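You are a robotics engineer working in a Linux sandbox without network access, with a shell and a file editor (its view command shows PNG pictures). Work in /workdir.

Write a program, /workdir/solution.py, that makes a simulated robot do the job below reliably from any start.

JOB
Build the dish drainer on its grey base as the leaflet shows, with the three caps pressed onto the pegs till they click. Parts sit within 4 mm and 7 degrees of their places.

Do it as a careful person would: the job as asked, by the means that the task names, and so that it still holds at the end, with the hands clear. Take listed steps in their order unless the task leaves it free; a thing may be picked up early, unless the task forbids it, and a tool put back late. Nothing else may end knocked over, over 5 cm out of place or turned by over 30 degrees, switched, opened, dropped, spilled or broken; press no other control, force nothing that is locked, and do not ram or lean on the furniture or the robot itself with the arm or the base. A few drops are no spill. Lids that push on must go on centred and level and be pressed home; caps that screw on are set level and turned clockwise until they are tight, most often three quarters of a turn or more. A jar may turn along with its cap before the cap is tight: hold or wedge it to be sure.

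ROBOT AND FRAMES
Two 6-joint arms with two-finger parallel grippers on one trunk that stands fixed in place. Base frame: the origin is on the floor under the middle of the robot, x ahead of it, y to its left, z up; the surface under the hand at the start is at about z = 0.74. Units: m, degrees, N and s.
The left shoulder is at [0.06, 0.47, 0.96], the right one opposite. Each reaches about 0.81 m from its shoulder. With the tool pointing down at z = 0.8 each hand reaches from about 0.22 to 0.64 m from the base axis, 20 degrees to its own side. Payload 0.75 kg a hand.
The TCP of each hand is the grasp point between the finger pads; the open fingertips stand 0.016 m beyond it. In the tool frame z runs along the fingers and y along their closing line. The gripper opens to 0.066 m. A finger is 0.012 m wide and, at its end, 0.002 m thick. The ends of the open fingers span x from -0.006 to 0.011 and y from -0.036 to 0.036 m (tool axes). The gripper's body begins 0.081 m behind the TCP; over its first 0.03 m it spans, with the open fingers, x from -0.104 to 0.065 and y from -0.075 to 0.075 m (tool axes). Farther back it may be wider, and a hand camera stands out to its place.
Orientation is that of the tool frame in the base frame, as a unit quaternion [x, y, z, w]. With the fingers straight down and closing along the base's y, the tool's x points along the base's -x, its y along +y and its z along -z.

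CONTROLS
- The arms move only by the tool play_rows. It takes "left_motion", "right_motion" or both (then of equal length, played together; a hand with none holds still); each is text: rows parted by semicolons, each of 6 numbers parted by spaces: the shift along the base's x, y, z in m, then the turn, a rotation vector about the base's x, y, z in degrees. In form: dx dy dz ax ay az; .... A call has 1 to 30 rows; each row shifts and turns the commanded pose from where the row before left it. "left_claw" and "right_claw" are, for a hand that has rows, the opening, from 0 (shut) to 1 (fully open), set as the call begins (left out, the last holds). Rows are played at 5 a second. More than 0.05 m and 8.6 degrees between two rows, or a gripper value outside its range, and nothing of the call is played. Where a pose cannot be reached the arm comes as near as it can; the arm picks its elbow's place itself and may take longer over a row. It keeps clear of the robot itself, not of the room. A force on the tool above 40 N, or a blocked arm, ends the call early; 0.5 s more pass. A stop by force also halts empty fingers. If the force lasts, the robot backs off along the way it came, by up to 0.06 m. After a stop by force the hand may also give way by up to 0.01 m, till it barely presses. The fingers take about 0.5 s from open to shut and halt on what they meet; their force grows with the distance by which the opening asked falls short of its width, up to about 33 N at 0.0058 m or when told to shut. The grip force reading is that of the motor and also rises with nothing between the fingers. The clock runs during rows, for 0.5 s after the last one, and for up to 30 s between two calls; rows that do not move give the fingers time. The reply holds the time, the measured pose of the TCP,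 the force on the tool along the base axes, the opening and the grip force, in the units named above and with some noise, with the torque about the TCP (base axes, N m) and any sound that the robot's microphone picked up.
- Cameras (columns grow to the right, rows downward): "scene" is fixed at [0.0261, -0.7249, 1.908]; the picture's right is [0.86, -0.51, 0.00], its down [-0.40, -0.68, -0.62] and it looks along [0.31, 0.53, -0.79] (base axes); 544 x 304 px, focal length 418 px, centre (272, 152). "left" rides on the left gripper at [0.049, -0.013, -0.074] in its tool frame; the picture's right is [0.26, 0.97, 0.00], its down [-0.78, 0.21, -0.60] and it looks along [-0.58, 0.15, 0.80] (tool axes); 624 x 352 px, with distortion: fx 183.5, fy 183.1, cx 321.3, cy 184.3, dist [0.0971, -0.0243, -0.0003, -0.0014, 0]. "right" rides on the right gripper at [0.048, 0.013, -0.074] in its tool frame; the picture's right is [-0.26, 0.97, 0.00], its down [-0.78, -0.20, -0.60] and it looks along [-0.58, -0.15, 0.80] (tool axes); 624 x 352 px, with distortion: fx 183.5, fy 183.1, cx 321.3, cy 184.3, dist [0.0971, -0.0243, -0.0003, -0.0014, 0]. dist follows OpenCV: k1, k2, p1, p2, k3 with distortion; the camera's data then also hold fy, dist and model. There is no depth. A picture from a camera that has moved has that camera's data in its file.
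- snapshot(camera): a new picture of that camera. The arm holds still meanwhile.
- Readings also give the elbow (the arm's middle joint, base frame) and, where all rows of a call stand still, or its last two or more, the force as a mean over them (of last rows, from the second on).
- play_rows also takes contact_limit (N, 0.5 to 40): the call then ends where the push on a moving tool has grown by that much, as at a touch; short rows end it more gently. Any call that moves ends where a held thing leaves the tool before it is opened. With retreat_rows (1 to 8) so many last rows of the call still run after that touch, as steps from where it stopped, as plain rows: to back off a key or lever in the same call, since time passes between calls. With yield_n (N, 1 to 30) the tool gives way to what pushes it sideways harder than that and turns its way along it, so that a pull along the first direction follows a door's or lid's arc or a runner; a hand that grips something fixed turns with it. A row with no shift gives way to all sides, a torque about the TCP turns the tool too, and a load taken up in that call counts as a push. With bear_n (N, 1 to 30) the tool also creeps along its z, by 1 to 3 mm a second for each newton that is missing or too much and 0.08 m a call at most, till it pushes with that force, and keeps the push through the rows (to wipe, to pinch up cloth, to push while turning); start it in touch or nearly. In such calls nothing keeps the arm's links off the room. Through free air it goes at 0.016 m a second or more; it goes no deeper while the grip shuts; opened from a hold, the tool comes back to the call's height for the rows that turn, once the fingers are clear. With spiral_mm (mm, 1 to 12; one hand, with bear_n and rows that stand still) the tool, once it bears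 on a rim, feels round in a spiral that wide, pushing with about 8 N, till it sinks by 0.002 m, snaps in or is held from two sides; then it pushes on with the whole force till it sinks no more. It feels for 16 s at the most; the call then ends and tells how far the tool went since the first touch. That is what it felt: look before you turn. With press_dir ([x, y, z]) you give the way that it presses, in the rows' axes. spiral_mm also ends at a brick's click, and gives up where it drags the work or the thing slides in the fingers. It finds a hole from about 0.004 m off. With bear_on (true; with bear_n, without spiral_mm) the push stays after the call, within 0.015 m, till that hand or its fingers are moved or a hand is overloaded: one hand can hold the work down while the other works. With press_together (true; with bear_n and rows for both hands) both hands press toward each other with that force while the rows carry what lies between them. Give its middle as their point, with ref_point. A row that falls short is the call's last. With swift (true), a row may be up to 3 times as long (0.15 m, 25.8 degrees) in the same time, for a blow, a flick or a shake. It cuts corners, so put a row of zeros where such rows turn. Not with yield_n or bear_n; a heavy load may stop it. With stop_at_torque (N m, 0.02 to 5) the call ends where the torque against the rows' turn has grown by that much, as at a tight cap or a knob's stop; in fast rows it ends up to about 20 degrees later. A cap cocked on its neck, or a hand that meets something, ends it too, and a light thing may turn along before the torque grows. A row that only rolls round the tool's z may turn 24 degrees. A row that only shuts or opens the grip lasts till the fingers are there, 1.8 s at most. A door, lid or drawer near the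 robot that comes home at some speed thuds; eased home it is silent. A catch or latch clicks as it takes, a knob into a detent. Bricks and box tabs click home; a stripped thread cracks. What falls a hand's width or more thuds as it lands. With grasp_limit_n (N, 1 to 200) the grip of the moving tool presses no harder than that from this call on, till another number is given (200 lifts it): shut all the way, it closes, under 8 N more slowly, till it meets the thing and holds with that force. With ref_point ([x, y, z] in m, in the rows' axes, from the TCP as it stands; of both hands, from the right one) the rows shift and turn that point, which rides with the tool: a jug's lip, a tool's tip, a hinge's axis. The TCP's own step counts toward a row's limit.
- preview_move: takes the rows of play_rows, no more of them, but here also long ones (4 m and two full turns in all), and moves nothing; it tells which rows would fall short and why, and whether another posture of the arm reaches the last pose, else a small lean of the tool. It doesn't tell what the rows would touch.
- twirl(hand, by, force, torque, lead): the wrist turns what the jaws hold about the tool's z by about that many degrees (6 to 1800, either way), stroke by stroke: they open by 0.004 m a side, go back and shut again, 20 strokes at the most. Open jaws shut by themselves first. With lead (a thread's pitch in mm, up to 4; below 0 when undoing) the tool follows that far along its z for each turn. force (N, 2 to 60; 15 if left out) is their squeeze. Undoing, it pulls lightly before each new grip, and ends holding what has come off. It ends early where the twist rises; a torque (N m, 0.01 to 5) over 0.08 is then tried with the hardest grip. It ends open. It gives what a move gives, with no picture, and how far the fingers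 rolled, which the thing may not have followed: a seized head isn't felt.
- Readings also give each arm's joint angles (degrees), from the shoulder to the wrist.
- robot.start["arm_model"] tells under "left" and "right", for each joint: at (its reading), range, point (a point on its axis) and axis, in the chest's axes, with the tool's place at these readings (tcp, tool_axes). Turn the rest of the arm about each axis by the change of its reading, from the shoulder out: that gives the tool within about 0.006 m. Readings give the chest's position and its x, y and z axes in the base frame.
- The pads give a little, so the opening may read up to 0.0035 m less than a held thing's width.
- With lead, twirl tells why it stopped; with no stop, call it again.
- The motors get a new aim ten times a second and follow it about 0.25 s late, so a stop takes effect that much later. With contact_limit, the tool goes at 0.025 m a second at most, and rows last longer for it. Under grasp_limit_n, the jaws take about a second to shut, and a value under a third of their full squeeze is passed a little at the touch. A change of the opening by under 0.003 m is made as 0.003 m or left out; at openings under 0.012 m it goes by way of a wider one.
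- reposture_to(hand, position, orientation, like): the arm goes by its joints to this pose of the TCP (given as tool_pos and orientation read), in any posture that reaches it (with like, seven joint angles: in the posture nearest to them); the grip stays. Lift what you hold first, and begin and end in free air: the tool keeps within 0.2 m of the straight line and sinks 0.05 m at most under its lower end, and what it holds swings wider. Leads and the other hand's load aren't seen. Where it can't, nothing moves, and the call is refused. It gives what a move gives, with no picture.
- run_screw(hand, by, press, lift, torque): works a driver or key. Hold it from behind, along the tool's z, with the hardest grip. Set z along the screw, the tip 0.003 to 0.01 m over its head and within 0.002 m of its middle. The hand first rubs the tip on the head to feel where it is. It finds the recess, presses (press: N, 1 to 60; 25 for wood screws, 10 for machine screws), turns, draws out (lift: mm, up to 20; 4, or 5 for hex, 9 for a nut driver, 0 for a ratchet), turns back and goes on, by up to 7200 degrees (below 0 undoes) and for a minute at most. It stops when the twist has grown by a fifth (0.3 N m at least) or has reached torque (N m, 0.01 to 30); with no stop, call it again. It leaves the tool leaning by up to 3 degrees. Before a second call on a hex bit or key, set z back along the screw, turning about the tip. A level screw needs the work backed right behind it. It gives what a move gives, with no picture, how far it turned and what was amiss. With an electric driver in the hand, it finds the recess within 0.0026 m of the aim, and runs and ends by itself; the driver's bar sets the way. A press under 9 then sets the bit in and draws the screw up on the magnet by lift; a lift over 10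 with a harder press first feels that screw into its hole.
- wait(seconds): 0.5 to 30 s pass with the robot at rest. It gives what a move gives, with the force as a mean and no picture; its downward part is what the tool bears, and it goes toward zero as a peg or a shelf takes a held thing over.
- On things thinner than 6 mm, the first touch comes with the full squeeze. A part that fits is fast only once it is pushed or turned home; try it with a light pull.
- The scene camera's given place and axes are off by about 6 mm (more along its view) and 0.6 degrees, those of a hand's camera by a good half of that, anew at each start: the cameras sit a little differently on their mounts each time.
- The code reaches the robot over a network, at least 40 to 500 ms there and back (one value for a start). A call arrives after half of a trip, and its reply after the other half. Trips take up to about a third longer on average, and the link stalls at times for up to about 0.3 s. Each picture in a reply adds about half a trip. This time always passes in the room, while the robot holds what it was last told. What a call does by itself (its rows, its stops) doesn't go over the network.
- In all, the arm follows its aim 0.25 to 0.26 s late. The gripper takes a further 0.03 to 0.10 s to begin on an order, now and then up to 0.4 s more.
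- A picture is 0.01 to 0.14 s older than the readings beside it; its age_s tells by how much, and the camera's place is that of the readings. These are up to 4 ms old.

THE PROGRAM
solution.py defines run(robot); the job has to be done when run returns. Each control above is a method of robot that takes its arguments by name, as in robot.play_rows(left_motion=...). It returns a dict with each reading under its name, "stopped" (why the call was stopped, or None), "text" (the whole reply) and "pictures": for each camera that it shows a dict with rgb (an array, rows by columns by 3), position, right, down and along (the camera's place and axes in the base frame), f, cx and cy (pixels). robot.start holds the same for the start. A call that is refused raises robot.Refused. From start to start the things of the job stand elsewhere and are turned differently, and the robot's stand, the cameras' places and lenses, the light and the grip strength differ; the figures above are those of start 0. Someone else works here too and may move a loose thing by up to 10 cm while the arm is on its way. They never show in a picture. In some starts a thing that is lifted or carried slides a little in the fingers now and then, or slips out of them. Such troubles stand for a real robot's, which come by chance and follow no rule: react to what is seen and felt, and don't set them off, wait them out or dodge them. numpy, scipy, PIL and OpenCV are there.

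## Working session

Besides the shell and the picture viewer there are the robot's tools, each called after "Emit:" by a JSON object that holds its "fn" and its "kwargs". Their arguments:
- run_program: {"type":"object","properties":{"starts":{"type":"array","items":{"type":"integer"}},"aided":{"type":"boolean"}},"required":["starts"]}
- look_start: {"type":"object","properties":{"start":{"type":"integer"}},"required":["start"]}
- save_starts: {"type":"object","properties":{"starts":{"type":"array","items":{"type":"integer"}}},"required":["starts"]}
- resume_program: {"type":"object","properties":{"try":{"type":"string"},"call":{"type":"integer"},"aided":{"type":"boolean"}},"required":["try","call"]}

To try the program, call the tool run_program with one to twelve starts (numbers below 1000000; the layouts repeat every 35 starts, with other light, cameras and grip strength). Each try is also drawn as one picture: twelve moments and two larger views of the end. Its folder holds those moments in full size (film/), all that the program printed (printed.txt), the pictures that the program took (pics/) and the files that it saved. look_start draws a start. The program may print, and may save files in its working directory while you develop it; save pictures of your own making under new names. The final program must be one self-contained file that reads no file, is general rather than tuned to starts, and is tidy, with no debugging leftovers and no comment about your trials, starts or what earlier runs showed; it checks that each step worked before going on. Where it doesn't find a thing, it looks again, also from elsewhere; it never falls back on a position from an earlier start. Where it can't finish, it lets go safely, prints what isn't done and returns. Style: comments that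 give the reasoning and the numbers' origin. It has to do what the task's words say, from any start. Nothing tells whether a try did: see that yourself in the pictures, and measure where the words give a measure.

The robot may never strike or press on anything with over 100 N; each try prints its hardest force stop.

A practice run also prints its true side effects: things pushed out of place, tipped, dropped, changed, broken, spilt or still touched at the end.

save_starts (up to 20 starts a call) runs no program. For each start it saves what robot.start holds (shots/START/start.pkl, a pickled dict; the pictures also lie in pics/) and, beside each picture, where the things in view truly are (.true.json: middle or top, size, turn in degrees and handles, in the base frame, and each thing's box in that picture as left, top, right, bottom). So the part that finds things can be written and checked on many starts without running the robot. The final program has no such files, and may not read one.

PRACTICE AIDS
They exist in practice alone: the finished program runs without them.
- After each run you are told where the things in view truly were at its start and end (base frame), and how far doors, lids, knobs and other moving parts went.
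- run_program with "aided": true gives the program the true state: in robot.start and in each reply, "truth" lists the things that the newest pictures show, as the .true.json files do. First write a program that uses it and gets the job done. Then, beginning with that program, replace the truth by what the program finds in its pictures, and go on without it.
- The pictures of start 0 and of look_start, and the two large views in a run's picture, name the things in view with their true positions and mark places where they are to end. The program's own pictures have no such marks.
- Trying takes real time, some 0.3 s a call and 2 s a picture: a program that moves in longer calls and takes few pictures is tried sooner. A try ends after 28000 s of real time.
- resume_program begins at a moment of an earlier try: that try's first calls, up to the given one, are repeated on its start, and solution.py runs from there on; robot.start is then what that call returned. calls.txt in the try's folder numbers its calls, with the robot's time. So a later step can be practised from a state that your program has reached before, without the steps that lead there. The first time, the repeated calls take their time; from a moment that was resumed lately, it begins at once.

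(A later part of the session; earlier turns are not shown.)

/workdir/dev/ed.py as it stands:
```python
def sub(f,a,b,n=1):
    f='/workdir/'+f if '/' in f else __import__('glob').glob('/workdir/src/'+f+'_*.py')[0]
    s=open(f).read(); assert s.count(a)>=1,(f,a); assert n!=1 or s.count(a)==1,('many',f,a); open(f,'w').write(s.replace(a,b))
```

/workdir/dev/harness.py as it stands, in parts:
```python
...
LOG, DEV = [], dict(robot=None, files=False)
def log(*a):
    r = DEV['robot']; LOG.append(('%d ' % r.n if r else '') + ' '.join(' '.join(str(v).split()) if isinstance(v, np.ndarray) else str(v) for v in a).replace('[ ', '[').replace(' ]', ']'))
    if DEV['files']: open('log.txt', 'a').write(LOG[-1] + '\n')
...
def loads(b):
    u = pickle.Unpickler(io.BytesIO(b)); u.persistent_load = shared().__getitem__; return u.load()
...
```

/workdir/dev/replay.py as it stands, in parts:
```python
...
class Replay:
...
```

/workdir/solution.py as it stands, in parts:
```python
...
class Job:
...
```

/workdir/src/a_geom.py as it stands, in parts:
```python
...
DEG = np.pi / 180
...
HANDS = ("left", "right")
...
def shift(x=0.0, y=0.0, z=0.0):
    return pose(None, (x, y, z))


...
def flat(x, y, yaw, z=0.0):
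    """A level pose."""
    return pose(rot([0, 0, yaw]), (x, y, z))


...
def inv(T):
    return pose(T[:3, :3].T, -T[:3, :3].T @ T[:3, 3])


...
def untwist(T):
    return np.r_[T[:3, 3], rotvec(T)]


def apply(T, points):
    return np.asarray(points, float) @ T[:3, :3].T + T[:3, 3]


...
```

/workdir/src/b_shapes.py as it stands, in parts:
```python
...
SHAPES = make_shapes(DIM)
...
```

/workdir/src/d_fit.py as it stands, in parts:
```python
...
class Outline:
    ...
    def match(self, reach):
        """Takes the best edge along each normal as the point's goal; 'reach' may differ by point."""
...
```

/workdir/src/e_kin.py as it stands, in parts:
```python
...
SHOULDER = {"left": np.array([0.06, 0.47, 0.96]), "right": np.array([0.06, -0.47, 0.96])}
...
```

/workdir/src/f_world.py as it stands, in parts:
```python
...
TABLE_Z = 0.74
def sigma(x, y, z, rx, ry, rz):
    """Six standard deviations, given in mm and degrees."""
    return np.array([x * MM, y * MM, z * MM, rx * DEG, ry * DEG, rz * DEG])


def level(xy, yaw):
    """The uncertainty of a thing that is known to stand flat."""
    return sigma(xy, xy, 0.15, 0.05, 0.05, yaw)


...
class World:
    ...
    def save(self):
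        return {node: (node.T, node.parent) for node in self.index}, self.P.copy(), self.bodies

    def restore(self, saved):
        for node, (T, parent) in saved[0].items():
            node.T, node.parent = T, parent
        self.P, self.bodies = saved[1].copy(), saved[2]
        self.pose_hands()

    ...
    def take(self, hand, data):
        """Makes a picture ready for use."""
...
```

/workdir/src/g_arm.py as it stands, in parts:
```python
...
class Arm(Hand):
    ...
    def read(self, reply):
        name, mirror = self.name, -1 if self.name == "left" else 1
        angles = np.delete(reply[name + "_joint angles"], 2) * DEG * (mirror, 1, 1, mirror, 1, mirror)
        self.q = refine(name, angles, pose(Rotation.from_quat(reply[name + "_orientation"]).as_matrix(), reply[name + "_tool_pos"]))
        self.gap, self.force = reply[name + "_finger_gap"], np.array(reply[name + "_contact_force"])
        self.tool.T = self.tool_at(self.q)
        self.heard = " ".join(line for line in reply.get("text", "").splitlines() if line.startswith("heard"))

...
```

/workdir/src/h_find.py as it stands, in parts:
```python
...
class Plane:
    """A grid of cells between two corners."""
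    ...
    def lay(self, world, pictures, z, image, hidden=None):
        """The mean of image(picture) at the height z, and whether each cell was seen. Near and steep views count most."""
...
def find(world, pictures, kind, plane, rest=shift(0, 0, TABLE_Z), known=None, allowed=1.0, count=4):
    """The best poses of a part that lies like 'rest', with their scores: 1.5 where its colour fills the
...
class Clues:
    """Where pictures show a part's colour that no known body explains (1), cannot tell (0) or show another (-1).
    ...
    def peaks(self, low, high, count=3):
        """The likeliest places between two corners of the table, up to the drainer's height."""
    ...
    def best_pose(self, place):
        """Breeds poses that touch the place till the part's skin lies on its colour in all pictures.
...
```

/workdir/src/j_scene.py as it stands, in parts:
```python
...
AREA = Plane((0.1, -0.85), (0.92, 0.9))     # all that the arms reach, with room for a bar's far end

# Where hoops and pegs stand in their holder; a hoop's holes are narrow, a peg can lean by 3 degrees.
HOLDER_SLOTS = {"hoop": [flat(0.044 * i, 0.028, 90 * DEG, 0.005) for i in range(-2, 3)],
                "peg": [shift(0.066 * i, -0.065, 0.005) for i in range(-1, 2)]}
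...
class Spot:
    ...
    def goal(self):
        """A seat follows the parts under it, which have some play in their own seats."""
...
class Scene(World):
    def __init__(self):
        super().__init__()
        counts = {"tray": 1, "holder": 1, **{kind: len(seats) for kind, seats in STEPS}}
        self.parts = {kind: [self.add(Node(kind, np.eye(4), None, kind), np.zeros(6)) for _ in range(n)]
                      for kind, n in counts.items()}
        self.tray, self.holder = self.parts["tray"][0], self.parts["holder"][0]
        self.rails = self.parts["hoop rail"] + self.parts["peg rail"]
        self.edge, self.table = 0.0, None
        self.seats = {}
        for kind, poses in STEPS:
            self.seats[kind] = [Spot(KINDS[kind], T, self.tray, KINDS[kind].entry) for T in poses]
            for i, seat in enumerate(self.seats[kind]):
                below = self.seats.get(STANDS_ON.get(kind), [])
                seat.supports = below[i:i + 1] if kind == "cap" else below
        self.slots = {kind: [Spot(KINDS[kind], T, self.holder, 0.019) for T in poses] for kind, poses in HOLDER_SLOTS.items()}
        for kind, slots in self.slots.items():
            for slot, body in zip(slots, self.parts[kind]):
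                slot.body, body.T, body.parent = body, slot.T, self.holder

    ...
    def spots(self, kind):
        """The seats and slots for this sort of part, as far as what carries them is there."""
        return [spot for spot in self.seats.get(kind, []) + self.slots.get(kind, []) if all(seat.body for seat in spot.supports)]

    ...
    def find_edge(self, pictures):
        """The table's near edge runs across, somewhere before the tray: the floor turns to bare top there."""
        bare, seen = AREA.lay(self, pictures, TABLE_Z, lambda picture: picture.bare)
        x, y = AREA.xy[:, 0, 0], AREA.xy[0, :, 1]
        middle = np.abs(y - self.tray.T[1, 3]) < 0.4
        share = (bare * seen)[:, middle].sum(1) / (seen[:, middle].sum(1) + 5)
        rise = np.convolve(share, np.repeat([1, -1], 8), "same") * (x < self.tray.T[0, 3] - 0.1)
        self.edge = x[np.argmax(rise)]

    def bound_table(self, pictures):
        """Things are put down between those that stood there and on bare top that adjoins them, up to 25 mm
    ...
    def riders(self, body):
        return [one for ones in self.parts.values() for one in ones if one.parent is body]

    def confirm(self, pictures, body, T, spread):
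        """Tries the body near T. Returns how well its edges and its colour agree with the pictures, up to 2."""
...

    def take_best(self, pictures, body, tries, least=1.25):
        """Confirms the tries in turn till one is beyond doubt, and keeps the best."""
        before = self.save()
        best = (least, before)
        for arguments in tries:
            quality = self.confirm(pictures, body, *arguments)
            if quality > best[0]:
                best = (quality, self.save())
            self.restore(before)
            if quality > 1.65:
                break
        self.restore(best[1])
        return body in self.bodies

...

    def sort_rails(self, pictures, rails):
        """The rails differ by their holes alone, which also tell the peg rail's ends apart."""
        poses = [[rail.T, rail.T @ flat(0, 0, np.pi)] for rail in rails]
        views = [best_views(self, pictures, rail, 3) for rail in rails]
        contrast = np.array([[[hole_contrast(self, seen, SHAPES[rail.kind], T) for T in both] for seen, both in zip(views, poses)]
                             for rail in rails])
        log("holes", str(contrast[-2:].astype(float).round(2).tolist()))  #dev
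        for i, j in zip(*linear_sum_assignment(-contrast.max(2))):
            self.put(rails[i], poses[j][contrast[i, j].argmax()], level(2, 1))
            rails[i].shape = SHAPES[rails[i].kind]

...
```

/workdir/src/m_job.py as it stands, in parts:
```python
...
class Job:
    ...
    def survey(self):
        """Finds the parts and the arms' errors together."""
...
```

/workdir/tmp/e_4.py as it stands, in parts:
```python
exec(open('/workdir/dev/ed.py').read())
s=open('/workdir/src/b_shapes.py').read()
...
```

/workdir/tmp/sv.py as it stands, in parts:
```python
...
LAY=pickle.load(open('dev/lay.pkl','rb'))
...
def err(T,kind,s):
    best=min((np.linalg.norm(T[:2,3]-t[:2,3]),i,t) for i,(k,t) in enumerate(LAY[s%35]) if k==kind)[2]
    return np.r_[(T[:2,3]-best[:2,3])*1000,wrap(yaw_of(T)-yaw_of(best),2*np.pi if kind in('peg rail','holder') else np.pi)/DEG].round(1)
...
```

```bash
cd /workdir/tmp; export OMP_NUM_THREADS=1; cat ../dev/replay.py; sed -n '/^class World/,$p' ../src/f_world.py
```

```text
import sys,glob,os; sys.path.insert(0,'/workdir'); os.chdir('/workdir')
for f in sorted(glob.glob('/workdir/src/[a-y]_*.py'))+['dev/harness.py']: exec(compile(open(f).read(),f,'exec'))
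from tools import *
def picture_data(f):
    d=json.load(open(f.replace('.png','.json'))); d['rgb']=cv2.imread(f)[...,::-1].copy(); return d
class Replay:
    class Refused(Exception): pass
    class End(BaseException): pass
    def __init__(s,run,after=0,until=10**6):
        s.log=[l for l in pickle.load(open(f'/workdir/runs/{run}/log.pkl','rb'))]; s.i=0; s.n=after; s.last={}; s.truth=[]
        s.start=pickle.load(open(f'/workdir/runs/{run}/start.pkl','rb')) if os.path.exists(f'/workdir/runs/{run}/start.pkl') else None
        snaps=[l[0] for l in s.log if l[1]=='snapshot']
        files=sorted([f for f in glob.glob(f'/workdir/runs/{run}/pics/*.png') if '/000_' not in f and 'scene' not in f],key=lambda f:int(f.split('/')[-1].split('_')[0]))
        s.files=dict(zip(snaps,files if len(files)<=len(snaps) or s.log[0][0]==1 else files[-len(snaps):]))
        s.log=[l for l in s.log if after<l[0]<=until]; DEV['robot']=s; s.prev=None
    def __getattr__(s,name):
        if name.startswith('__'): raise AttributeError(name)
        def call(**kw):
            skipped=None
            while True:
                if s.i>=len(s.log): raise Replay.End()
                n,what,k,r=s.log[s.i]
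                if what==name or what=='snapshot': break
                s.i+=1; skipped=r
            if skipped is not None:
                for arm in s.job.arms.values(): arm.read(skipped)
                s.prev=skipped
            if what!=name: return s.prev
            s.i+=1; r=dict(r); s.n=n; s.last=r
            if name=='snapshot': r['pictures']={k['camera']:picture_data(s.files[n])}; s.truth=r.get('truth',[])
            else: s.prev=r
            return r
        return call
def from_checkpoint(run,n,until=10**6):
    r=Replay(run,n,until); r.job=loads(open(f'/workdir/runs/{run}/ck{n:04d}.pkl','rb').read()); return r.job
def from_checkpoint(run,n,until=10**6):
    r=Replay(run,n,until); r.job=loads(open(f'/workdir/runs/{run}/ck{n:04d}.pkl','rb').read())
    for a in r.job.arms.values(): a.__dict__.setdefault('whites',[])
    return r.job
class World:
    """'bodies' are the things whose place is known."""

    def __init__(self):
        self.index, self.P, self.hands, self.bodies = {}, np.zeros((0, 0)), {}, []

    def add(self, node, spread):
        self.index[node] = len(self.index)
        self.P = np.pad(self.P, (0, 6))
        self.loosen(node, spread)
        return node

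    def block(self, node):
        return slice(6 * self.index[node], 6 * self.index[node] + 6)

    def loosen(self, node, spread, keep=1.0, axes=None):
        """Adds uncertainty, along the node's own axes or those of the frame 'axes' (given in the node's frame)."""
        b = self.block(node)
        self.P[b] *= keep
        self.P[:, b] *= keep
        A = np.eye(6) if axes is None else adjoint(axes)
        self.P[b, b] += A @ np.diag(np.square(spread)) @ A.T

    def put(self, node, T, spread, parent=None, axes=None):
        """Starts the node afresh at T under 'parent'."""
        node.T, node.parent = T, parent
        self.loosen(node, spread, 0.0, axes)
        self.bodies = [body for body in self.bodies if body is not node] + [node]

    def forget(self, node):
        self.bodies = [body for body in self.bodies if node not in body.chain()]

    def turn_round(self, node):
        """Takes the other end of a symmetric thing for its front."""
        b, signs = self.block(node), np.array([-1, -1, 1, -1, -1, 1])
        node.T = node.T @ flat(0, 0, np.pi)
        self.P[b] *= signs[:, None]
        self.P[:, b] *= signs

    def spread(self, node):
        return np.sqrt(np.diag(self.P)[self.block(node)])

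    def save(self):
        return {node: (node.T, node.parent) for node in self.index}, self.P.copy(), self.bodies

    def restore(self, saved):
        for node, (T, parent) in saved[0].items():
            node.T, node.parent = T, parent
        self.P, self.bodies = saved[1].copy(), saved[2]
        self.pose_hands()

    def shift_from(self, saved, x):
        for node, i in self.index.items():
            node.T = node.moved(saved[0][node][0], x[6 * i:6 * i + 6])

    def pose_hands(self, picture=None):
        """Sets the hands as they stood for that picture, or as they stand now."""
        for name, hand in self.hands.items():
            hand.tool.T = hand.tool_at(hand.q if picture is None else picture.angles[name])

    def take(self, hand, data):
        """Makes a picture ready for use."""
        picture = Picture(data)
        hand.q = refine(hand.name, hand.q, picture.given @ inv(hand.given_mount))
        picture.hand, picture.gap = hand, hand.gap
        picture.angles = {name: h.q.copy() for name, h in self.hands.items()}
        self.pose_hands()
        hand.forget_slack()
        self.pose_hands()
        self.prepare(picture)
        return picture

    def prepare(self, picture):
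        hand = picture.hand
        C = hand.camera.world()
        picture.free[:] = True
        picture.hide(fingers(round(picture.gap / MM)), hand.camera.T, 4 + int(2.5 * self.spread(hand.camera)[:2].max() / MM))
        for other in self.hands.values():
            seen_from = inv(other.tool.T) @ C
            if other is not hand and np.linalg.norm(seen_from[:3, 3]) < 0.55:
                picture.hide(fingers(round(other.gap / MM)) + PALM, seen_from, 4)
        rays = picture.coarse_rays() @ C[:3, :3].T
        x, y, _ = (C[:3, 3] + rays * ((TABLE_Z - C[2, 3]) / np.minimum(rays[:, 2:], -1e-3))).T
        bare = (np.abs(x - 0.52) < 0.24) & (np.abs(y) < 0.6)
        bare[bare] = np.isinf(cast([body for body in self.bodies if body.shape.material == GREY], C[:3, 3], rays[bare])[0])
        picture.classify(picture.full_size(bare) > 0, hand.whites)

    def render(self, picture, bodies=None, shrink=0.0):
        """Depth, material and body for every second pixel."""
        self.pose_hands(picture)
        C = picture.hand.camera.world()
        return cast(self.bodies if bodies is None else bodies, C[:3, 3], picture.coarse_rays() @ C[:3, :3].T, shrink)

    def support(self, picture, bodies=None):
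        """For each body, how many pixels it should fill and which share of them has its colour."""
        bodies = self.bodies if bodies is None else bodies
        _, material, which = self.render(picture, bodies, shrink=1.5 * MM)
        pixels, coloured = np.zeros((2, len(bodies)))
        for kind, like in picture.like.items():
            m = (material == kind) & picture.free[::2, ::2].ravel()
            pixels += 4 * np.bincount(which[m], minlength=len(bodies))
            coloured += 4 * np.bincount(which[m], like[::2, ::2].ravel()[m] > 0.3, len(bodies))
        self.pose_hands()
        return {body: (n, k / max(n, 1)) for body, n, k in zip(bodies, pixels, coloured)}

    def rows(self, outline):
        """How far each edge point moves along its normal with each of the unknowns."""
        hands = list(self.hands.values())
        columns = {**self.index, **{hand.tool: len(self.index) + i for i, hand in enumerate(hands)}}
        J = outline.jacobian(columns)
        for hand in hands:
            of_tool = J[:, 6 * columns[hand.tool]:6 * columns[hand.tool] + 6]
            if of_tool.any():
                for node, M in hand.sensitivity(outline.picture.angles[hand.name]).items():
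                    J[:, self.block(node)] += of_tool @ M
        return J[:, :len(self.P)]

    def outline(self, picture, bodies):
        self.pose_hands(picture)
        outline = Outline(picture, picture.hand.camera, bodies, self.bodies)
        outline.locate()
        return outline

    def blur(self, J, P=None):
        """How unsure each point's place is, in pixels."""
        return np.sqrt(np.maximum(((J @ (self.P if P is None else P)) * J).sum(1), 0))

    def doubt(self, body, points, covariance=None):
        """How unsure these points of the body are across its axis, against its parent."""
        P = self.P[self.block(body), self.block(body)] if covariance is None else covariance
        return max(np.sqrt(np.trace(A @ P @ A.T) / 2) for point in points for A in [adjoint(shift(*-np.array(point)))[:2]])

    def foresee(self, picture, body, T):
        """The covariance that a held body would be left with after a picture like this one from the tool pose T."""
        picture.hand.tool.T = T
        outline = Outline(picture, picture.hand.camera, [body], self.bodies)
        outline.locate()
        J = outline.jacobian({body: 0})
        self.pose_hands()
        P = self.P[self.block(body), self.block(body)]
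        return np.linalg.solve(np.eye(6) + P @ J.T @ (J * (2 * outline.weight * ~outline.creases())[:, None]), P)

    def scan(self, pictures, bodies):
        """Where the expectation is too vague for the nearest edge to be the right one: tries many poses
        within it against all edges near by, and draws the next ones round the best."""
        views = []
        for picture in pictures:
            o = self.outline(picture, bodies)
            if len(o.P) > 5:
                J = self.rows(o)
                s, score, _ = o.evidence(np.clip(3 * self.blur(J).max(), 3, 45))
                views.append((J, s[0], score * (o.weight * ~o.creases())[:, None]))
        if not views:
            return np.zeros(len(self.P))
        values, vectors = np.linalg.eigh(self.P)
        root = vectors * np.sqrt(np.maximum(values, 0))
        _, reach, ways = np.linalg.svd(np.vstack([v[0] for v in views]) @ root, full_matrices=False)
        basis = root @ ways[:8].T
        scale = reach[0] / np.sqrt(sum(len(v[0]) for v in views))
        random, mean, spread = np.random.default_rng(0), np.zeros(basis.shape[1]), np.eye(basis.shape[1])
        for width in np.geomspace(max(scale / 4, 0.7), 0.7, 5):
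            z = random.multivariate_normal(mean, spread, 1200)
            z[0] = mean
            total = -0.15 * (z ** 2).sum(1)
            for J, first, score in views:
                wide = ndimage.gaussian_filter1d(ndimage.maximum_filter1d(score, int(2 * width) | 1, axis=1), width, axis=1)
                at = np.rint(2 * (z @ (J @ basis).T - first)).astype(int)
                total += np.pad(wide, ((0, 0), (1, 1)))[np.arange(len(J)), np.clip(at + 1, 0, wide.shape[1] + 1)].sum(1)
            best = z[np.argsort(-total)[:40]]
            mean = best[0]
            spread = (best - mean).T @ (best - mean) / len(best) + 1e-6 * np.eye(len(mean))
        return basis @ mean

    def fit(self, pictures, bodies, scan=False, guess=None):
        """Takes the bodies' edges in. Returns for each body how much of it shows, and which share of that fits."""
        if not bodies:
            return {}
        saved, eye = self.save(), np.eye(len(self.P))
        x = self.scan(pictures, bodies) if scan else np.zeros(len(eye)) if guess is None else guess
        self.shift_from(saved, x)
        H, outlines, widest = np.zeros_like(eye), [], 6.0 if scan or guess is not None else 14.0
        for narrowing in range(6):
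            outlines = [o for o in (self.outline(p, bodies) for p in pictures) if len(o.P) > 2]
            for o in outlines:
                self.pose_hands(o.picture)
                o.reach = np.clip(3 * self.blur(self.rows(o)) + 1.5, 2, max(widest, 2))
                o.match(o.reach)
            for iteration in range(3):
                H, g = np.zeros_like(eye), np.zeros(len(eye))
                for o in outlines:
                    self.pose_hands(o.picture)
                    o.locate()
                    J, e, c = self.rows(o), o.residual(), np.maximum(o.reach / (2 + 1.5 * iteration), 0.45)
                    w = o.strength * o.weight / (c * (1 + (e / c) ** 2)) ** 2 * np.where(o.creases(), 0.15 * (o.reach < 3), 1)
                    H += J.T @ (J * w[:, None])
                    g += J.T @ (w * e)
                x = np.linalg.solve(eye + self.P @ H, self.P @ (g + H @ x))
                self.shift_from(saved, x)
            widest = 0.55 * max((np.percentile(o.reach, 90) for o in outlines), default=0)
            if widest < 1.2 and narrowing:
                break
        self.P = np.linalg.solve(eye + self.P @ H, self.P)
        self.P = (self.P + self.P.T) / 2
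        shown, fitting = np.zeros((2, len(bodies)))
        for o in outlines:
            self.pose_hands(o.picture)
            o.locate()
            weight = o.weight * ~o.creases()
            shown += np.bincount(o.owner, weight, len(bodies))
            fitting += np.bincount(o.owner, weight * (np.abs(o.residual()) < 0.9) * (o.strength > 0.12), len(bodies))
        self.outlines = outlines
        self.pose_hands()
        return {body: (n, k / max(n, 1e-6)) for body, n, k in zip(bodies, shown, fitting)}

    def refit(self, pictures, before, spreads):
        """Fits everything anew to all these pictures at once, from what was known of the hands 'before' them.
        That outvotes an early mistake, which would stay in a fit picture by picture."""
        guess, self.P = np.zeros(len(self.P)), before[1].copy()
        for node in self.index:
            if node in self.bodies:
                self.loosen(node, spreads(node), 0.0)
            elif node.kind is None:
                old = before[0][node][0]
                guess[self.block(node)], node.T = node.T - old if isinstance(node, Angles) else untwist(inv(old) @ node.T), old
        return self.fit(pictures, self.bodies, guess=guess)

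    def fit_mount(self, hand, pictures):
        """Finds the camera's place on the hand from the open fingers. In the mean of several pictures
        they stay sharp while the background blurs."""
        grey = cv2.GaussianBlur(np.mean([p.rgb.mean(2) for p in pictures], 0), (0, 0), 0.6)
        lens, edges = pictures[0], np.repeat(FINGER_EDGES, (4, 14, 14), 0)
        along = np.r_[np.linspace(0.2, 0.8, 4), np.linspace(0.08, 0.92, 14), np.linspace(0.08, 0.92, 14)][:, None]
        points = edges[:, 0] + along * (edges[:, 1] - edges[:, 0]) + (0, lens.gap / 2, 0)
        points, ahead = (np.vstack([p, p * (1, -1, 1)]) for p in (points, points + 0.001 * (edges[:, 1] - edges[:, 0])))
        side = np.repeat([1, -1], len(edges))[:, None]
        b, saved = self.block(hand.camera), self.save()

        def pixels(x, which=points):
            return lens.project(apply(inv(saved[0][hand.camera][0] @ twist(x)), which))[0]

        def contrast(uv, normal):
            """How much lighter it is just outside the finger than just inside."""
            out, inside = ((uv + k * normal).astype(np.float32) for k in (0.5, -0.5))
            return np.maximum(cv2.remap(grey, out[..., 0], out[..., 1], cv2.INTER_LINEAR)
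                              - cv2.remap(grey, inside[..., 0], inside[..., 1], cv2.INTER_LINEAR), 0)

        x, H, eye = np.zeros(len(self.P)), np.zeros_like(self.P), np.eye(len(self.P))
        normal = unit(pixels(x[b], ahead) - pixels(x[b]))[:, ::-1] * (-1, 1) * side
        # A millimetre is 2.5 px this close, so the search begins on a grid over three sigmas.
        grid = np.array(list(itertools.product(np.arange(-7, 7.1, 0.7), np.arange(-7, 7.1, 0.7), np.arange(-10, 11, 2)))) * MM
        seen = lens.project((apply(inv(hand.camera.T), points) - grid[:, None]).reshape(-1, 3))[0].reshape(len(grid), -1, 2)
        rise = contrast(seen, 3 * normal)
        x[b][:3] = grid[np.argmax((rise / (rise + 25)).sum(1))]
        for reach in (4, 3, 2, 2):
            uv = pixels(x[b])
            s = np.arange(-2 * reach - 1, 2 * reach + 2) / 2
            rise = contrast(uv[:, None] + s[:, None] * normal[:, None], normal[:, None])
            best = np.argmax((rise * np.exp(-0.5 * (s / reach) ** 2))[:, 1:-1], 1) + 1
            lo, top, hi = (rise[np.arange(len(best)), best + i] for i in (-1, 0, 1))
            goal = uv + (s[best] + np.clip(0.25 * (lo - hi) / np.minimum(lo - 2 * top + hi, -1e-6), -0.5, 0.5))[:, None] * normal
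            J = np.stack([((pixels(x[b] + 1e-6 * d) - uv) * normal).sum(1) * 1e6 for d in np.eye(6)], 1)
            for iteration in range(3):
                e, c = ((goal - pixels(x[b])) * normal).sum(1), max(0.5, reach / (2 + 1.5 * iteration))
                w = 0.2 * top / (top + 8) / (c * (1 + (e / c) ** 2)) ** 2
                H[b, b], g = J.T @ (J * w[:, None]), np.zeros(len(x))
                g[b] = J.T @ (w * e)
                x = np.linalg.solve(eye + self.P @ H, self.P @ (g + H @ x))
        share = np.mean(np.abs(e) < 0.8)
        if share > 0.7:
            self.shift_from(saved, x)
            self.P = np.linalg.solve(eye + self.P @ H, self.P)
            self.pose_hands()
        return share
```

```bash
cd /workdir/tmp; export OMP_NUM_THREADS=1; cat > s1.py <<'E'
from sv import *
run=sys.argv[1]; r=Replay(run,0,int(sys.argv[2])); job=Job(r); r.job=job; w=job.scene
P=[]; take=w.take
def tk(h,d): p=take(h,d); P.append(p); return p
w.take=tk
def mosaic(pics,name):
    A=Plane((0.1,-.75),(.85,.75),.004); out=[]
    for p in pics:
        im=np.dstack([A.lay(w,[p],TABLE_Z+.01,lambda p:np.ascontiguousarray(p.rgb[...,c]))[0] for c in (2,1,0)]); im=np.ascontiguousarray(im[::-1,::-1].astype(np.uint8))
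        for k,T in LAY[int(run.split('start')[1])%35]:
            s=SHAPES[k]; lo,hi=s.low,s.high; Q=apply(T,[(lo[0],lo[1],0),(hi[0],lo[1],0),(hi[0],hi[1],0),(lo[0],hi[1],0)])
            if k not in('hoop','peg'): cv2.polylines(im,[np.array([((.75-q[1])/.004,(.85-q[0])/.004) for q in Q]).astype(int)],True,(0,0,255),1)
        out.append(im)
    cv2.imwrite(name,np.vstack([np.hstack(out[i:i+3]) for i in range(0,len(out),3)]))
al=align
def align2(w,pics,plane):
    al(w,pics,plane); mosaic(pics[-12:],'/workdir/tmp/o.png')
    for a in w.hands.values(): print(a.name,(a.offsets.T/DEG).round(1),(untwist(inv(shift(*SHOULDER[a.name]))@a.base.T)*U).round(1))
import replay; replay.align=align2
try: job.survey()
except BaseException as e: print(type(e),e)
print('\n'.join(LOG))
for b in w.bodies:
    if b.parent is None: print(b.kind, err(b.T,b.kind,int(run.split('start')[1])))
ck=sorted(glob.glob(f'runs/{run}/ck*.pkl'))[-1]; j=loads(open(ck,'rb').read())
for a in j.arms.values(): print('final',a.name,(a.offsets.T/DEG).round(1),(untwist(inv(shift(*SHOULDER[a.name]))@a.base.T)*U).round(1))
E
python3 s1.py 033_start52 37 | cut -c1-150
```

```text
left [-1.5 -0.2 -0.   0.7 -3.4 -1.4] [-2.5 -0.3 -1.  -0.1  0.1 -0.1]
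right [ 0.3 -0.5 -0.2 -1.2  0.   4.1] [ 2.5  0.3  1.1 -0.1 -0.2  0. ]
<class 'replay.Replay.End'> 
37 mount 1.00
37 mount 1.00
37 confirm tray [0.408 0.081 0.74]: 100 0.82 colour 1.00
37 confirm holder [0.449 -0.218  0.74]: 347 0.10 colour 0.09
37 confirm holder [0.447 -0.217  0.74]: 363 0.79 colour 0.94
37 confirm cup [0.415 -0.753  0.74]: 30 0.09 colour 0.97
37 confirm cup [0.81  -0.556  0.74]: 52 0.06 colour 0.65
37 confirm cup [0.346 -0.481  0.74]: 31 0.00 colour 0.71
37 confirm cup [0.81  -0.824  0.74]: 50 0.01 colour 0.65
37 confirm cap [0.312 -0.213  0.74]: 19 0.93 colour 1.00
37 confirm cap [0.239 -0.099  0.74]: 12 0.89 colour 0.98
37 confirm cap [0.737 0.137 0.74]: 25 0.33 colour 0.33
37 confirm cap [0.407 -0.407  0.74]: 31 0.56 colour 0.67
37 confirm cap [0.421 -0.388  0.74]: 30 0.37 colour 0.33
tray [  6.4 -15.3  -1.5]
holder [  0.6 -16.9  -1.5]
cap [  0.6 -14.  -86. ]
cap [-73.9  98.8 -86. ]
final left [-1.8  0.1 -0.5  1.9 -1.9 -2.1] [ 6.4 -1.  -0.2  0.   0.1 -0.1]
final right [-1.5  0.4 -0.1  1.3  0.8  4.1] [-1.9 -2.1 -1.1  0.2 -0.3 -0.1]
```

View /workdir/tmp/o.png

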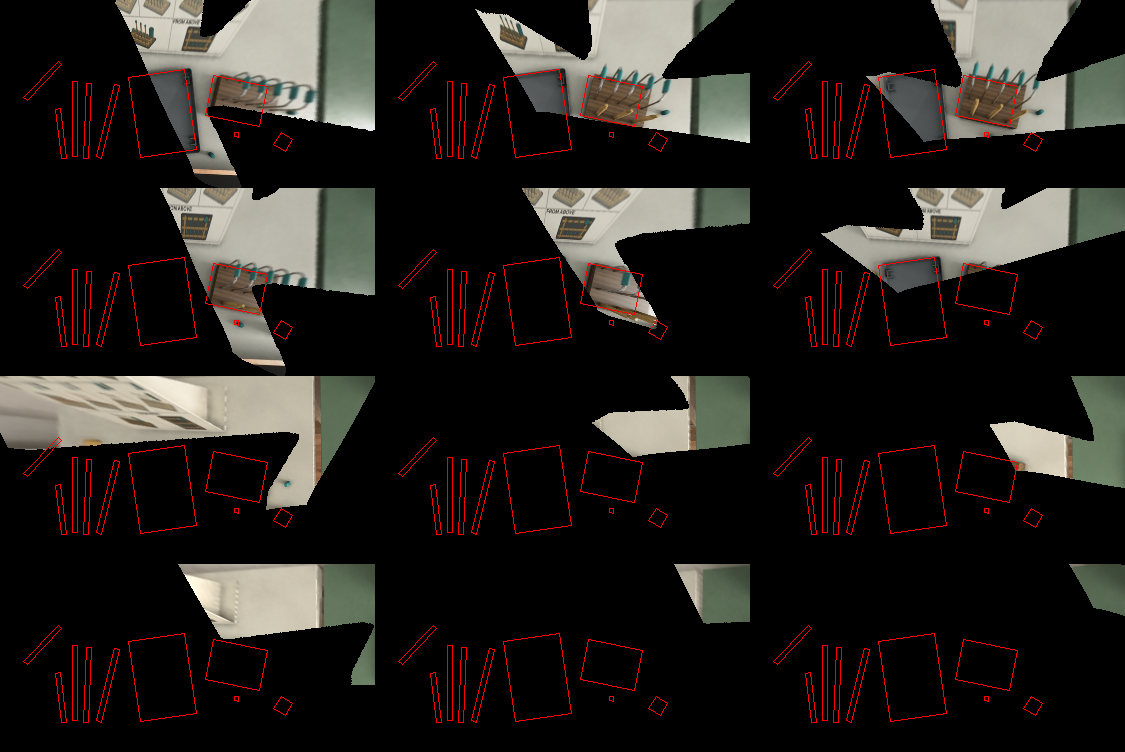

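```bash
cd /workdir; export OMP_NUM_THREADS=1; cat dev/drop.py; cat tmp/c1.py; grep -h "TROUBLE\|!!" runs/032_start*/log.txt | cut -c1-110 | grep -v "heard: snap\|heard: click" | head -50
```

```text
class Dropped(Exception): pass
def fly_and_drop(job, arm, T, fraction):
    through = arm.through
    def cut(poses, still=0, learn=True):
        if len(poses) > 1 and np.linalg.norm(poses[-1][:2, 3] - poses[0][:2, 3]) > 0.02:
            k = max(1, min(len(poses), int(round(fraction * len(poses)))))
            through(poses[:k]); arm.claw = min(1, (arm.gap + 0.02) / FULL_GAP); through(poses[k:k + 2] or poses[-1:], 3); raise Dropped()
        through(poses, still, learn)
    arm.through = cut
    try: job.travel(arm, T); arm.grip(arm.gap + 0.02, 5)
    except (Dropped, Stopped): pass
    finally: del arm.through
def drop_one(job, kind, fraction):
    scene = job.scene
    body, legs = next_route(scene, kind)
    hand, G, spot = legs[0]; arm = job.arms[hand]
    job.pick(arm, body, G)
    T = arm.pull_in(shift(0, 0, spot.entry + 0.03) @ spot.goal() @ job.best_turn(arm, body, spot) @ inv(body.T))
    fly_and_drop(job, arm, T, fraction)
    scene.lose(body); job.load[arm] = None
    log('DROP', kind, fraction, body.place().round(3))
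    checkpoint(job, 'drop ' + kind)
    pictures = job.look_round(body.place())
    for p in pictures: job.take_in(p)
    clues = Clues(scene, pictures, SHAPES[kind])
    found = sorted([clues.best_pose(p) for p in clues.peaks(body.place()[:2] - 0.2, body.place()[:2] + 0.2)], key=lambda f: -f[0])
    log('FOUND', [(round(float(s), 2), X[:3, 3].round(3).tolist()) for s, X in found])
    if found:
        X = found[0][1]; place = apply(X, SHAPES[kind].skin().mean(0))
        azimuth = np.arctan2(*(place - SHOULDER[arm.name])[1::-1])
        for aside, yaw in ((180, 0), (-90, 55), (90, -55)):
            job.take_in(job.view(arm, place + 0.03 * heading(azimuth + aside * DEG), azimuth / DEG + yaw, 0.17))
        scene.put(body, X, sigma(2, 2, 2, 3, 3, 3))
    log('DROPEND', kind); checkpoint(job, 'dropend')
    scene.parts[kind].remove(body)
def experiment(self):
    random = np.random.default_rng(int(1e4 * self.arms['left'].q[0]) % 1000)
    scene = self.scene
    def guarded(f, *a):
        for i in range(4):
            try:
                if i: self.recover()
                return f(*a)
            except (Trouble, Stopped) as e: log('TROUBLE', e); checkpoint(self, 'trouble')
        raise GiveUp('too many')
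    def some(name, n):
        while sum(s.body is not None for s in scene.seats[name]) < n:
            checkpoint(self, name); body, legs = next_route(scene, name)
            if not legs: raise GiveUp('no way ' + name)
            self.carry(body, legs)
    try:
        self.survey(); checkpoint(self, 'survey'); guarded(self.set_tray)
        for name, n in (('bearer', 2), ('hoop rail', 2), ('peg rail', 1), ('hoop', 2)): guarded(some, name, n)
        for kind in ('hoop', 'peg', 'cap', 'hoop', 'cap', 'cup', 'peg'):
            try: guarded(drop_one, self, kind, random.uniform(0.15, 1.1))
            except (GiveUp, IndexError) as e: log('SKIP', kind, repr(e))
    except GiveUp as e: log('GIVEUP', e)
Job.run = experiment
exec(open('/workdir/dev/replay.py').read())
job=from_checkpoint('032_start38',83,94); upgrade(job); scene=job.scene
body=job.load[job.arms['right']]; scene.lose(body); job.load[job.arms['right']]=None
P=job.look_round(body.place())
for p in P: job.take_in(p)
t=time.time(); c=Clues(scene,P,SHAPES['bearer']); pk=c.peaks(body.place()[:2]-.2,body.place()[:2]+.2); print(pk,time.time()-t)
for p in pk:
    s,X=c.best_pose(p); print(s,X.round(3),time.time()-t)
64 TROUBLE the cap is not where it was
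220 TROUBLE the bearer is not where it was
868   !! right hand out of reach, approached as far as the arm can: row 6 (row 6: joint 2 at its end (1 is at 
868 TROUBLE out of reach
899   !! right hand out of reach, approached as far as the arm can: row 5 (row 5: joint 2 at its end (1 is at 
899 TROUBLE out of reach
950   !! left hand out of reach, approached as far as the arm can: row 1 (row 1: joint 2 at its end (1 is at t
950 TROUBLE out of reach
975 TROUBLE the tray is not where it was
1008 TROUBLE not found: tray, bearer, bearer, hoop rail, hoop rail, peg rail, hoop, hoop, hoop, hoop, hoop, pe
243 TROUBLE the peg rail is not home
285 TROUBLE the peg rail is not home
324 TROUBLE the peg rail is not home
362 TROUBLE the peg rail is not home
395 TROUBLE the peg rail is not home
433 TROUBLE the peg rail is not home
465 TROUBLE the peg rail is not home
502 TROUBLE the peg rail is not home
518 TROUBLE the peg rail has slipped out
531 TROUBLE the peg rail is not where it was
543 TROUBLE the peg rail is not where it was
555 TROUBLE the peg rail is not where it was
594 TROUBLE the peg rail is not home
743 TROUBLE the peg rail does not go in
879 TROUBLE the peg rail does not go in
1037 TROUBLE the peg rail does not go in
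1172 TROUBLE the peg rail does not go in
1327 TROUBLE the peg rail does not go in
1363 TROUBLE the peg rail is not home
1366 TROUBLE the peg rail is not where it was
1583 TROUBLE the peg rail does not go in
1643 TROUBLE the bearer is not where it was
1666 TROUBLE the peg rail is not where it was
1756 TROUBLE not found: tray, bearer, hoop rail, hoop rail, peg rail
83   !! stopped in row 14 (right hand): the held thing left the tool; the commanded pose is now the measured o
83 TROUBLE stopped in row 14 (right hand): the held thing left the tool; the commanded pose is now the measure
130 TROUBLE the bearer is not where it was
320 TROUBLE the hoop rail does not go in
476 TROUBLE the hoop rail does not go in
592 TROUBLE the bearer is not where it was
303 TROUBLE the hoop rail does not go in
343 TROUBLE the bearer is not where it was
483 TROUBLE the tray is not where it was
517 TROUBLE not found: tray, bearer, bearer, hoop rail
73   !! heard: thud
74   !! heard: thud
123   !! right hand out of reach, approached as far as the arm can: row 1 (row 1: joint 2 at its end (1 is at 
123 TROUBLE out of reach
127 TROUBLE the bearer is not where it was
151 TROUBLE the bearer is not where it was
```

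```bash
cd /workdir; cat runs/03[23]_start*/log.txt | grep confirm | python3 -c "
import sys,re,collections,numpy as np
D=collections.defaultdict(list)
for l in sys.stdin:
    m=re.match(r'(\d+) confirm ([a-z ]+) \[.*\]: (\d+) ([\d.]+) colour ([\d.]+)',l); n,k,s,f,c=m.groups(); f,c=float(f),float(c)
    if f>.3 and c>.6: D[k,int(n)<40].append(round(f+c,2))
for k,v in sorted(D.items()): print(k,len(v),sorted(v)[:14])
"; cat src/c_picture.py | sed -n 1,95p
```

```text
('bearer', False) 35 [1.25, 1.36, 1.42, 1.47, 1.48, 1.51, 1.59, 1.6, 1.6, 1.61, 1.62, 1.63, 1.64, 1.69]
('bearer', True) 48 [1.38, 1.4, 1.4, 1.64, 1.64, 1.66, 1.66, 1.71, 1.71, 1.71, 1.72, 1.72, 1.73, 1.74]
('cap', False) 10 [1.31, 1.31, 1.31, 1.32, 1.36, 1.56, 1.75, 1.86, 1.95, 1.95]
('cap', True) 83 [1.23, 1.45, 1.47, 1.51, 1.51, 1.51, 1.52, 1.53, 1.53, 1.55, 1.57, 1.57, 1.57, 1.59]
('cup', False) 3 [1.41, 1.48, 1.75]
('cup', True) 30 [1.34, 1.5, 1.54, 1.55, 1.57, 1.58, 1.6, 1.61, 1.61, 1.62, 1.62, 1.62, 1.64, 1.64]
('holder', False) 3 [1.45, 1.76, 1.81]
('holder', True) 24 [1.71, 1.73, 1.77, 1.78, 1.8, 1.82, 1.82, 1.82, 1.82, 1.83, 1.84, 1.84, 1.85, 1.85]
('hoop', False) 1 [1.01]
('hoop rail', False) 2 [1.75, 1.81]
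('hoop rail', True) 66 [1.17, 1.53, 1.55, 1.56, 1.56, 1.57, 1.57, 1.57, 1.58, 1.59, 1.59, 1.59, 1.6, 1.61]
('peg', False) 3 [1.11, 1.14, 1.9]
('peg rail', False) 11 [1.31, 1.32, 1.37, 1.4, 1.41, 1.41, 1.45, 1.52, 1.64, 1.81, 1.81]
('peg rail', True) 31 [0.98, 1.02, 1.03, 1.04, 1.06, 1.07, 1.2, 1.31, 1.45, 1.56, 1.56, 1.57, 1.6, 1.61]
('tray', False) 7 [1.21, 1.27, 1.3, 1.78, 1.81, 1.83, 1.85]
('tray', True) 35 [1.21, 1.33, 1.39, 1.39, 1.41, 1.43, 1.48, 1.48, 1.5, 1.53, 1.54, 1.54, 1.55, 1.55]


# ----------------------------------------------------------------------------
# Pictures
# ----------------------------------------------------------------------------
def soft(x, zero, one):
    """Rises from 0 at 'zero' to 1 at 'one'."""
    return np.clip((x - zero) / (one - zero), 0, 1)


class Picture:
    """A picture with its lens, and for each material a map of how much a pixel looks like it."""
    _rays = {}

    def __init__(self, data):
        self.rgb = np.asarray(data["rgb"], np.float32)
        self.height, self.width = self.rgb.shape[:2]
        self.focal = np.array([data["f"], data.get("fy", data["f"])])
        self.centre = np.array([data["cx"], data["cy"]])
        self.dist = np.array(data.get("dist", np.zeros(5)), float)
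        axes = np.c_[data["right"], data["down"], data["along"]]
        self.given = pose(Rotation.from_matrix(axes).as_matrix(), data["position"])
        self.free = np.ones((self.height, self.width), bool)

    def project(self, X):
        """Pixels of points in the camera's frame, and which of them lie in the picture."""
        z = np.maximum(X[:, 2], 1e-4)
        x, y = X[:, 0] / z, X[:, 1] / z
        r2 = np.minimum(x * x + y * y, 4.0)     # the lens polynomial folds back beyond the corners
        k1, k2, p1, p2, k3 = self.dist
        k = 1 + r2 * (k1 + r2 * (k2 + r2 * k3))
        uv = np.c_[x * k + 2 * p1 * x * y + p2 * (r2 + 2 * x * x), y * k + p1 * (r2 + 2 * y * y) + 2 * p2 * x * y]
        uv = uv * self.focal + self.centre
        inside = (X[:, 2] > 0.01) & (r2 < 3.3) & (uv > 2).all(1) & (uv < (self.width - 3, self.height - 3)).all(1)
        return uv, inside

    def rays(self, uv):
        """Directions in the camera's frame, with z = 1."""
        xy = target = (np.asarray(uv, float) - self.centre) / self.focal
        for _ in range(6):
            xy = xy + 0.9 * (target - (self.project(np.c_[xy, np.ones(len(xy))])[0] - self.centre) / self.focal)
        return np.c_[xy, np.ones(len(xy))]

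    def coarse_rays(self):
        """The rays of every second pixel."""
        key = (self.width, self.height, *self.focal, *self.centre)
        if key not in self._rays:
            v, u = np.mgrid[0:self.height:2, 0:self.width:2]
            self._rays[key] = self.rays(np.c_[u.ravel(), v.ravel()] + 0.5).astype(np.float32)
        return self._rays[key]

    def full_size(self, coarse):
        coarse = coarse.reshape((self.height + 1) // 2, (self.width + 1) // 2)
        return cv2.resize(coarse.astype(np.uint8), (self.width, self.height), interpolation=cv2.INTER_NEAREST)

    def hide(self, hulls, camera, margin):
        """Marks what the hulls cover; 'camera' is the camera's pose in their frame."""
        rays = self.coarse_rays()
        hidden = np.zeros(len(rays), bool)
        for planes in (hull.planes for hull in hulls):
            height = (planes[:, :3] @ camera[:3, 3] + planes[:, 3]).astype(np.float32)
            rate = (planes[:, :3] @ camera[:3, :3]).astype(np.float32) @ rays.T
            t = -height[:, None] / np.where(np.abs(rate) < 1e-9, 1e-9, rate)
            hidden |= np.where(rate < 0, t, 0).max(0) < np.where(rate < 0, np.inf, t).min(0)
        disc = cv2.getStructuringElement(cv2.MORPH_ELLIPSE, (2 * margin + 1,) * 2)
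        self.free &= cv2.dilate(self.full_size(hidden), disc) == 0

    def classify(self, on_table, usual):
        """Colours are taken as logarithms against the bare table's, which removes light, shade and cast.
        Where too little of the table shows, the camera's usual white has to do."""
        self.smooth = cv2.GaussianBlur(self.rgb, (0, 0), 0.6)
        log = np.log(self.smooth + 6)
        warm, green, light = log[..., 0] - log[..., 2], log[..., 1] - (log[..., 0] + log[..., 2]) / 2, log.mean(2)
        grey = self.free & (np.abs(warm - 0.1) < 0.25) & (np.abs(green - 0.02) < 0.06) & (self.smooth.max(2) < 250)
        bare = grey & on_table
        if bare.sum() < 2000 and usual:
            self.white = np.median(usual, 0)
        else:
            bare = next(mask for mask in (bare, grey, self.free) if mask.sum() >= 300)
            bare = bare & (light >= np.percentile(light[bare], 30))
            self.white = np.array([np.median(c[bare]) for c in (warm, green, light)])
            usual.append(self.white)
        warm, green, light = warm - self.white[0], green - self.white[1], light - self.white[2]
        brown = soft(warm, 0.15, 0.38)
        yellow = soft(green - 0.06 * warm, -0.01, 0.03)
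        teal = soft(green - 0.5 * warm, 0.22, 0.42) * soft(-warm, 0.12, 0.3)
        gloss = soft(green - 0.5 * warm, 0.04, 0.14) * soft(green, 0.01, 0.05)     # the cup pales toward its outline
        self.like = {PINE: brown * yellow, TEAL: teal, GLOSS: gloss, WALNUT: brown * (1 - yellow),
                     GREY: soft(-light - 2.0 * np.minimum(warm, 0.2), 0.25, 0.6) * (1 - brown) * (1 - teal)}
        self.bare = soft(-np.abs(warm), -0.22, -0.12) * soft(-np.abs(green), -0.09, -0.05) * soft(light, -1.0, -0.7)
        self.light = light
```

```bash
cd /workdir && python3 - <<'E'
exec(open('/workdir/dev/ed.py').read())
sub('j','''        self.edge, self.table = 0.0, None''','''        self.edge, self.table, self.reachable = 0.0, None, BETWEEN_ARMS''')
sub('j','''
# Where hoops and pegs stand in their holder''','''FROM_SHOULDERS = np.array([np.linalg.norm(AREA.xy - SHOULDER[name][:2], axis=-1) for name in HANDS])
BETWEEN_ARMS = FROM_SHOULDERS.max(0) < 0.9      # the tray stands before the robot
SURE, LIKELY = 1.5, 1.25    # of 2 for edges and colour; the leaflet's pictures of the parts get up to 1.4 from afar

# Where hoops and pegs stand in their holder''')
sub('j','''        self.edge = x[np.argmax(rise)]
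''','''        self.edge = x[np.argmax(rise)]
        self.reachable = (x > self.edge)[:, None] & (np.abs(y - self.tray.T[1, 3]) < 0.7) & (FROM_SHOULDERS.min(0) < 0.8)
''')
s=open('src/j_scene.py').read()
a=s.index('    def take_best('); b=s.index('    def sort_rails(')
s=s[:a]+'''    def take_best(self, pictures, body, tries, least):
        """Confirms the tries in turn till one is beyond doubt, and keeps the best if it is good enough.
        If it is only likely, its place is kept as where to look next."""
        before = self.save()
        best = (LIKELY, before)
        for arguments in tries:
            quality = self.confirm(pictures, body, *arguments)
            if quality > best[0]:
                best = (quality, self.save())
            self.restore(before)
            if quality > 1.65:
                break
        self.restore(best[1] if best[0] >= least else before)
        body.T, body.quality = best[1][0][body][0], best[0]
        return body in self.bodies

    def find_standing(self, pictures, body, least=LIKELY):
        found = [T for score, T in find(self, pictures, body.kind, AREA, allowed=self.reachable) if score > 0.6]
        if not self.riders(body):
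            return self.take_best(pictures, body, [(T, level(6, 3)) for T in found], least)
        turned = [T @ flat(0, 0, turn) for T in found[:2] for turn in np.array((0, np.pi)) + np.pi * (T[:2, 0] @ body.T[:2, 0] < 0)]
        return self.take_best(pictures, body, [(T, level(8, 4)) for T in turned], least)

    def find_fallen(self, pictures, body, least):
        """A part that fell may lie anyhow. Where none is made out, the likeliest spot of its colour is kept as where to look next."""
        clues = Clues(self, pictures, body.shape)
        places = clues.peaks(self.table[0] - (0, 0.02), self.table[1] + (0.05, 0.02))
        found = sorted((clues.best_pose(place) for place in places), key=lambda one: -one[0])
        log("clues", [(round(float(s), 2), X[:3, 3].round(3).tolist()) for s, X in found])  #dev
        if found and body.quality <= LIKELY:
            body.T = found[0][1]
        tries = [(T @ turn, sigma(3, 3, 3, *[3 if body.shape.high.max() > 0.05 else 15] * 3))
                 for clue, T in found if clue > 0.15 for turn in look_alikes(body.shape)]
        return self.take_best(pictures, body, tries, least)

    def find_part(self, pictures, body, least):
        """One that was lost over a seat may have fallen into it."""
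        seats = [spot.goal() for spot in self.spots(body.kind) if spot.body is None and spot.parent in self.bodies]
        tries = [(shift(0, 0, 0.003) @ T, sigma(3, 3, 4, 3, 3, 2)) for T in seats if np.linalg.norm(T[:2, 3] - body.T[:2, 3]) < 0.04]
        return (self.take_best(pictures, body, tries, 1.55) or body.kind not in HOLDER_SLOTS and self.find_standing(pictures, body, least)
                or self.table is not None and self.find_fallen(pictures, body, least))

'''+s[b:]
open('src/j_scene.py','w').write(s)
E
sed -n '/^class Node/,/^class Angles/p' src/*.py; grep -n "def sigma" -A8 src/*.py; ls runs/033_start47 | grep ck | tr '\n' ' '; for r in runs/033_*; do echo $r $(grep -c DROPEND $r/log.txt); done
```

```text
class Node:
    """A pose under a parent node (None: the base frame), with the shape of a part or none."""

    def __init__(self, name, T, parent=None, kind=None):
        self.name, self.T, self.parent, self.kind = name, T, parent, kind
        self.doubts = 0
        self.shape = SHAPES.get(kind)

    def world(self):
        return self.T if self.parent is None else self.parent.world() @ self.T

    def chain(self):
        return [self] + ([] if self.parent is None else self.parent.chain())

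    def place(self):
        return self.world()[:3, 3]

    def moved(self, value, change):
        return value @ twist(change)


class Angles(Node):
src/f_world.py:10:def sigma(x, y, z, rx, ry, rz):
src/f_world.py-11-    """Six standard deviations, given in mm and degrees."""
src/f_world.py-12-    return np.array([x * MM, y * MM, z * MM, rx * DEG, ry * DEG, rz * DEG])
src/f_world.py-13-
src/f_world.py-14-
src/f_world.py-15-def level(xy, yaw):
src/f_world.py-16-    """The uncertainty of a thing that is known to stand flat."""
src/f_world.py-17-    return sigma(xy, xy, 0.15, 0.05, 0.05, yaw)
src/f_world.py-18-
ck0037.pkl ck0057.pkl ck0122.pkl ck0155.pkl ck0189.pkl ck0218.pkl ck0245.pkl ck0283.pkl ck0334.pkl ck0353.pkl ck0367.pkl ck0386.pkl ck0405.pkl ck0421.pkl ck0436.pkl ck0454.pkl ck0472.pkl ck0491.pkl ck0505.pkl ck0524.pkl ck0540.pkl ck0559.pkl runs/033_start47 7
runs/033_start48 0
runs/033_start49 7
runs/033_start50 7
runs/033_start51 7
runs/033_start52 6
runs/033_start53 0
runs/033_start54 7
runs/033_start55 7
runs/033_start71 6
runs/033_start78 7
runs/033_start81 7
```

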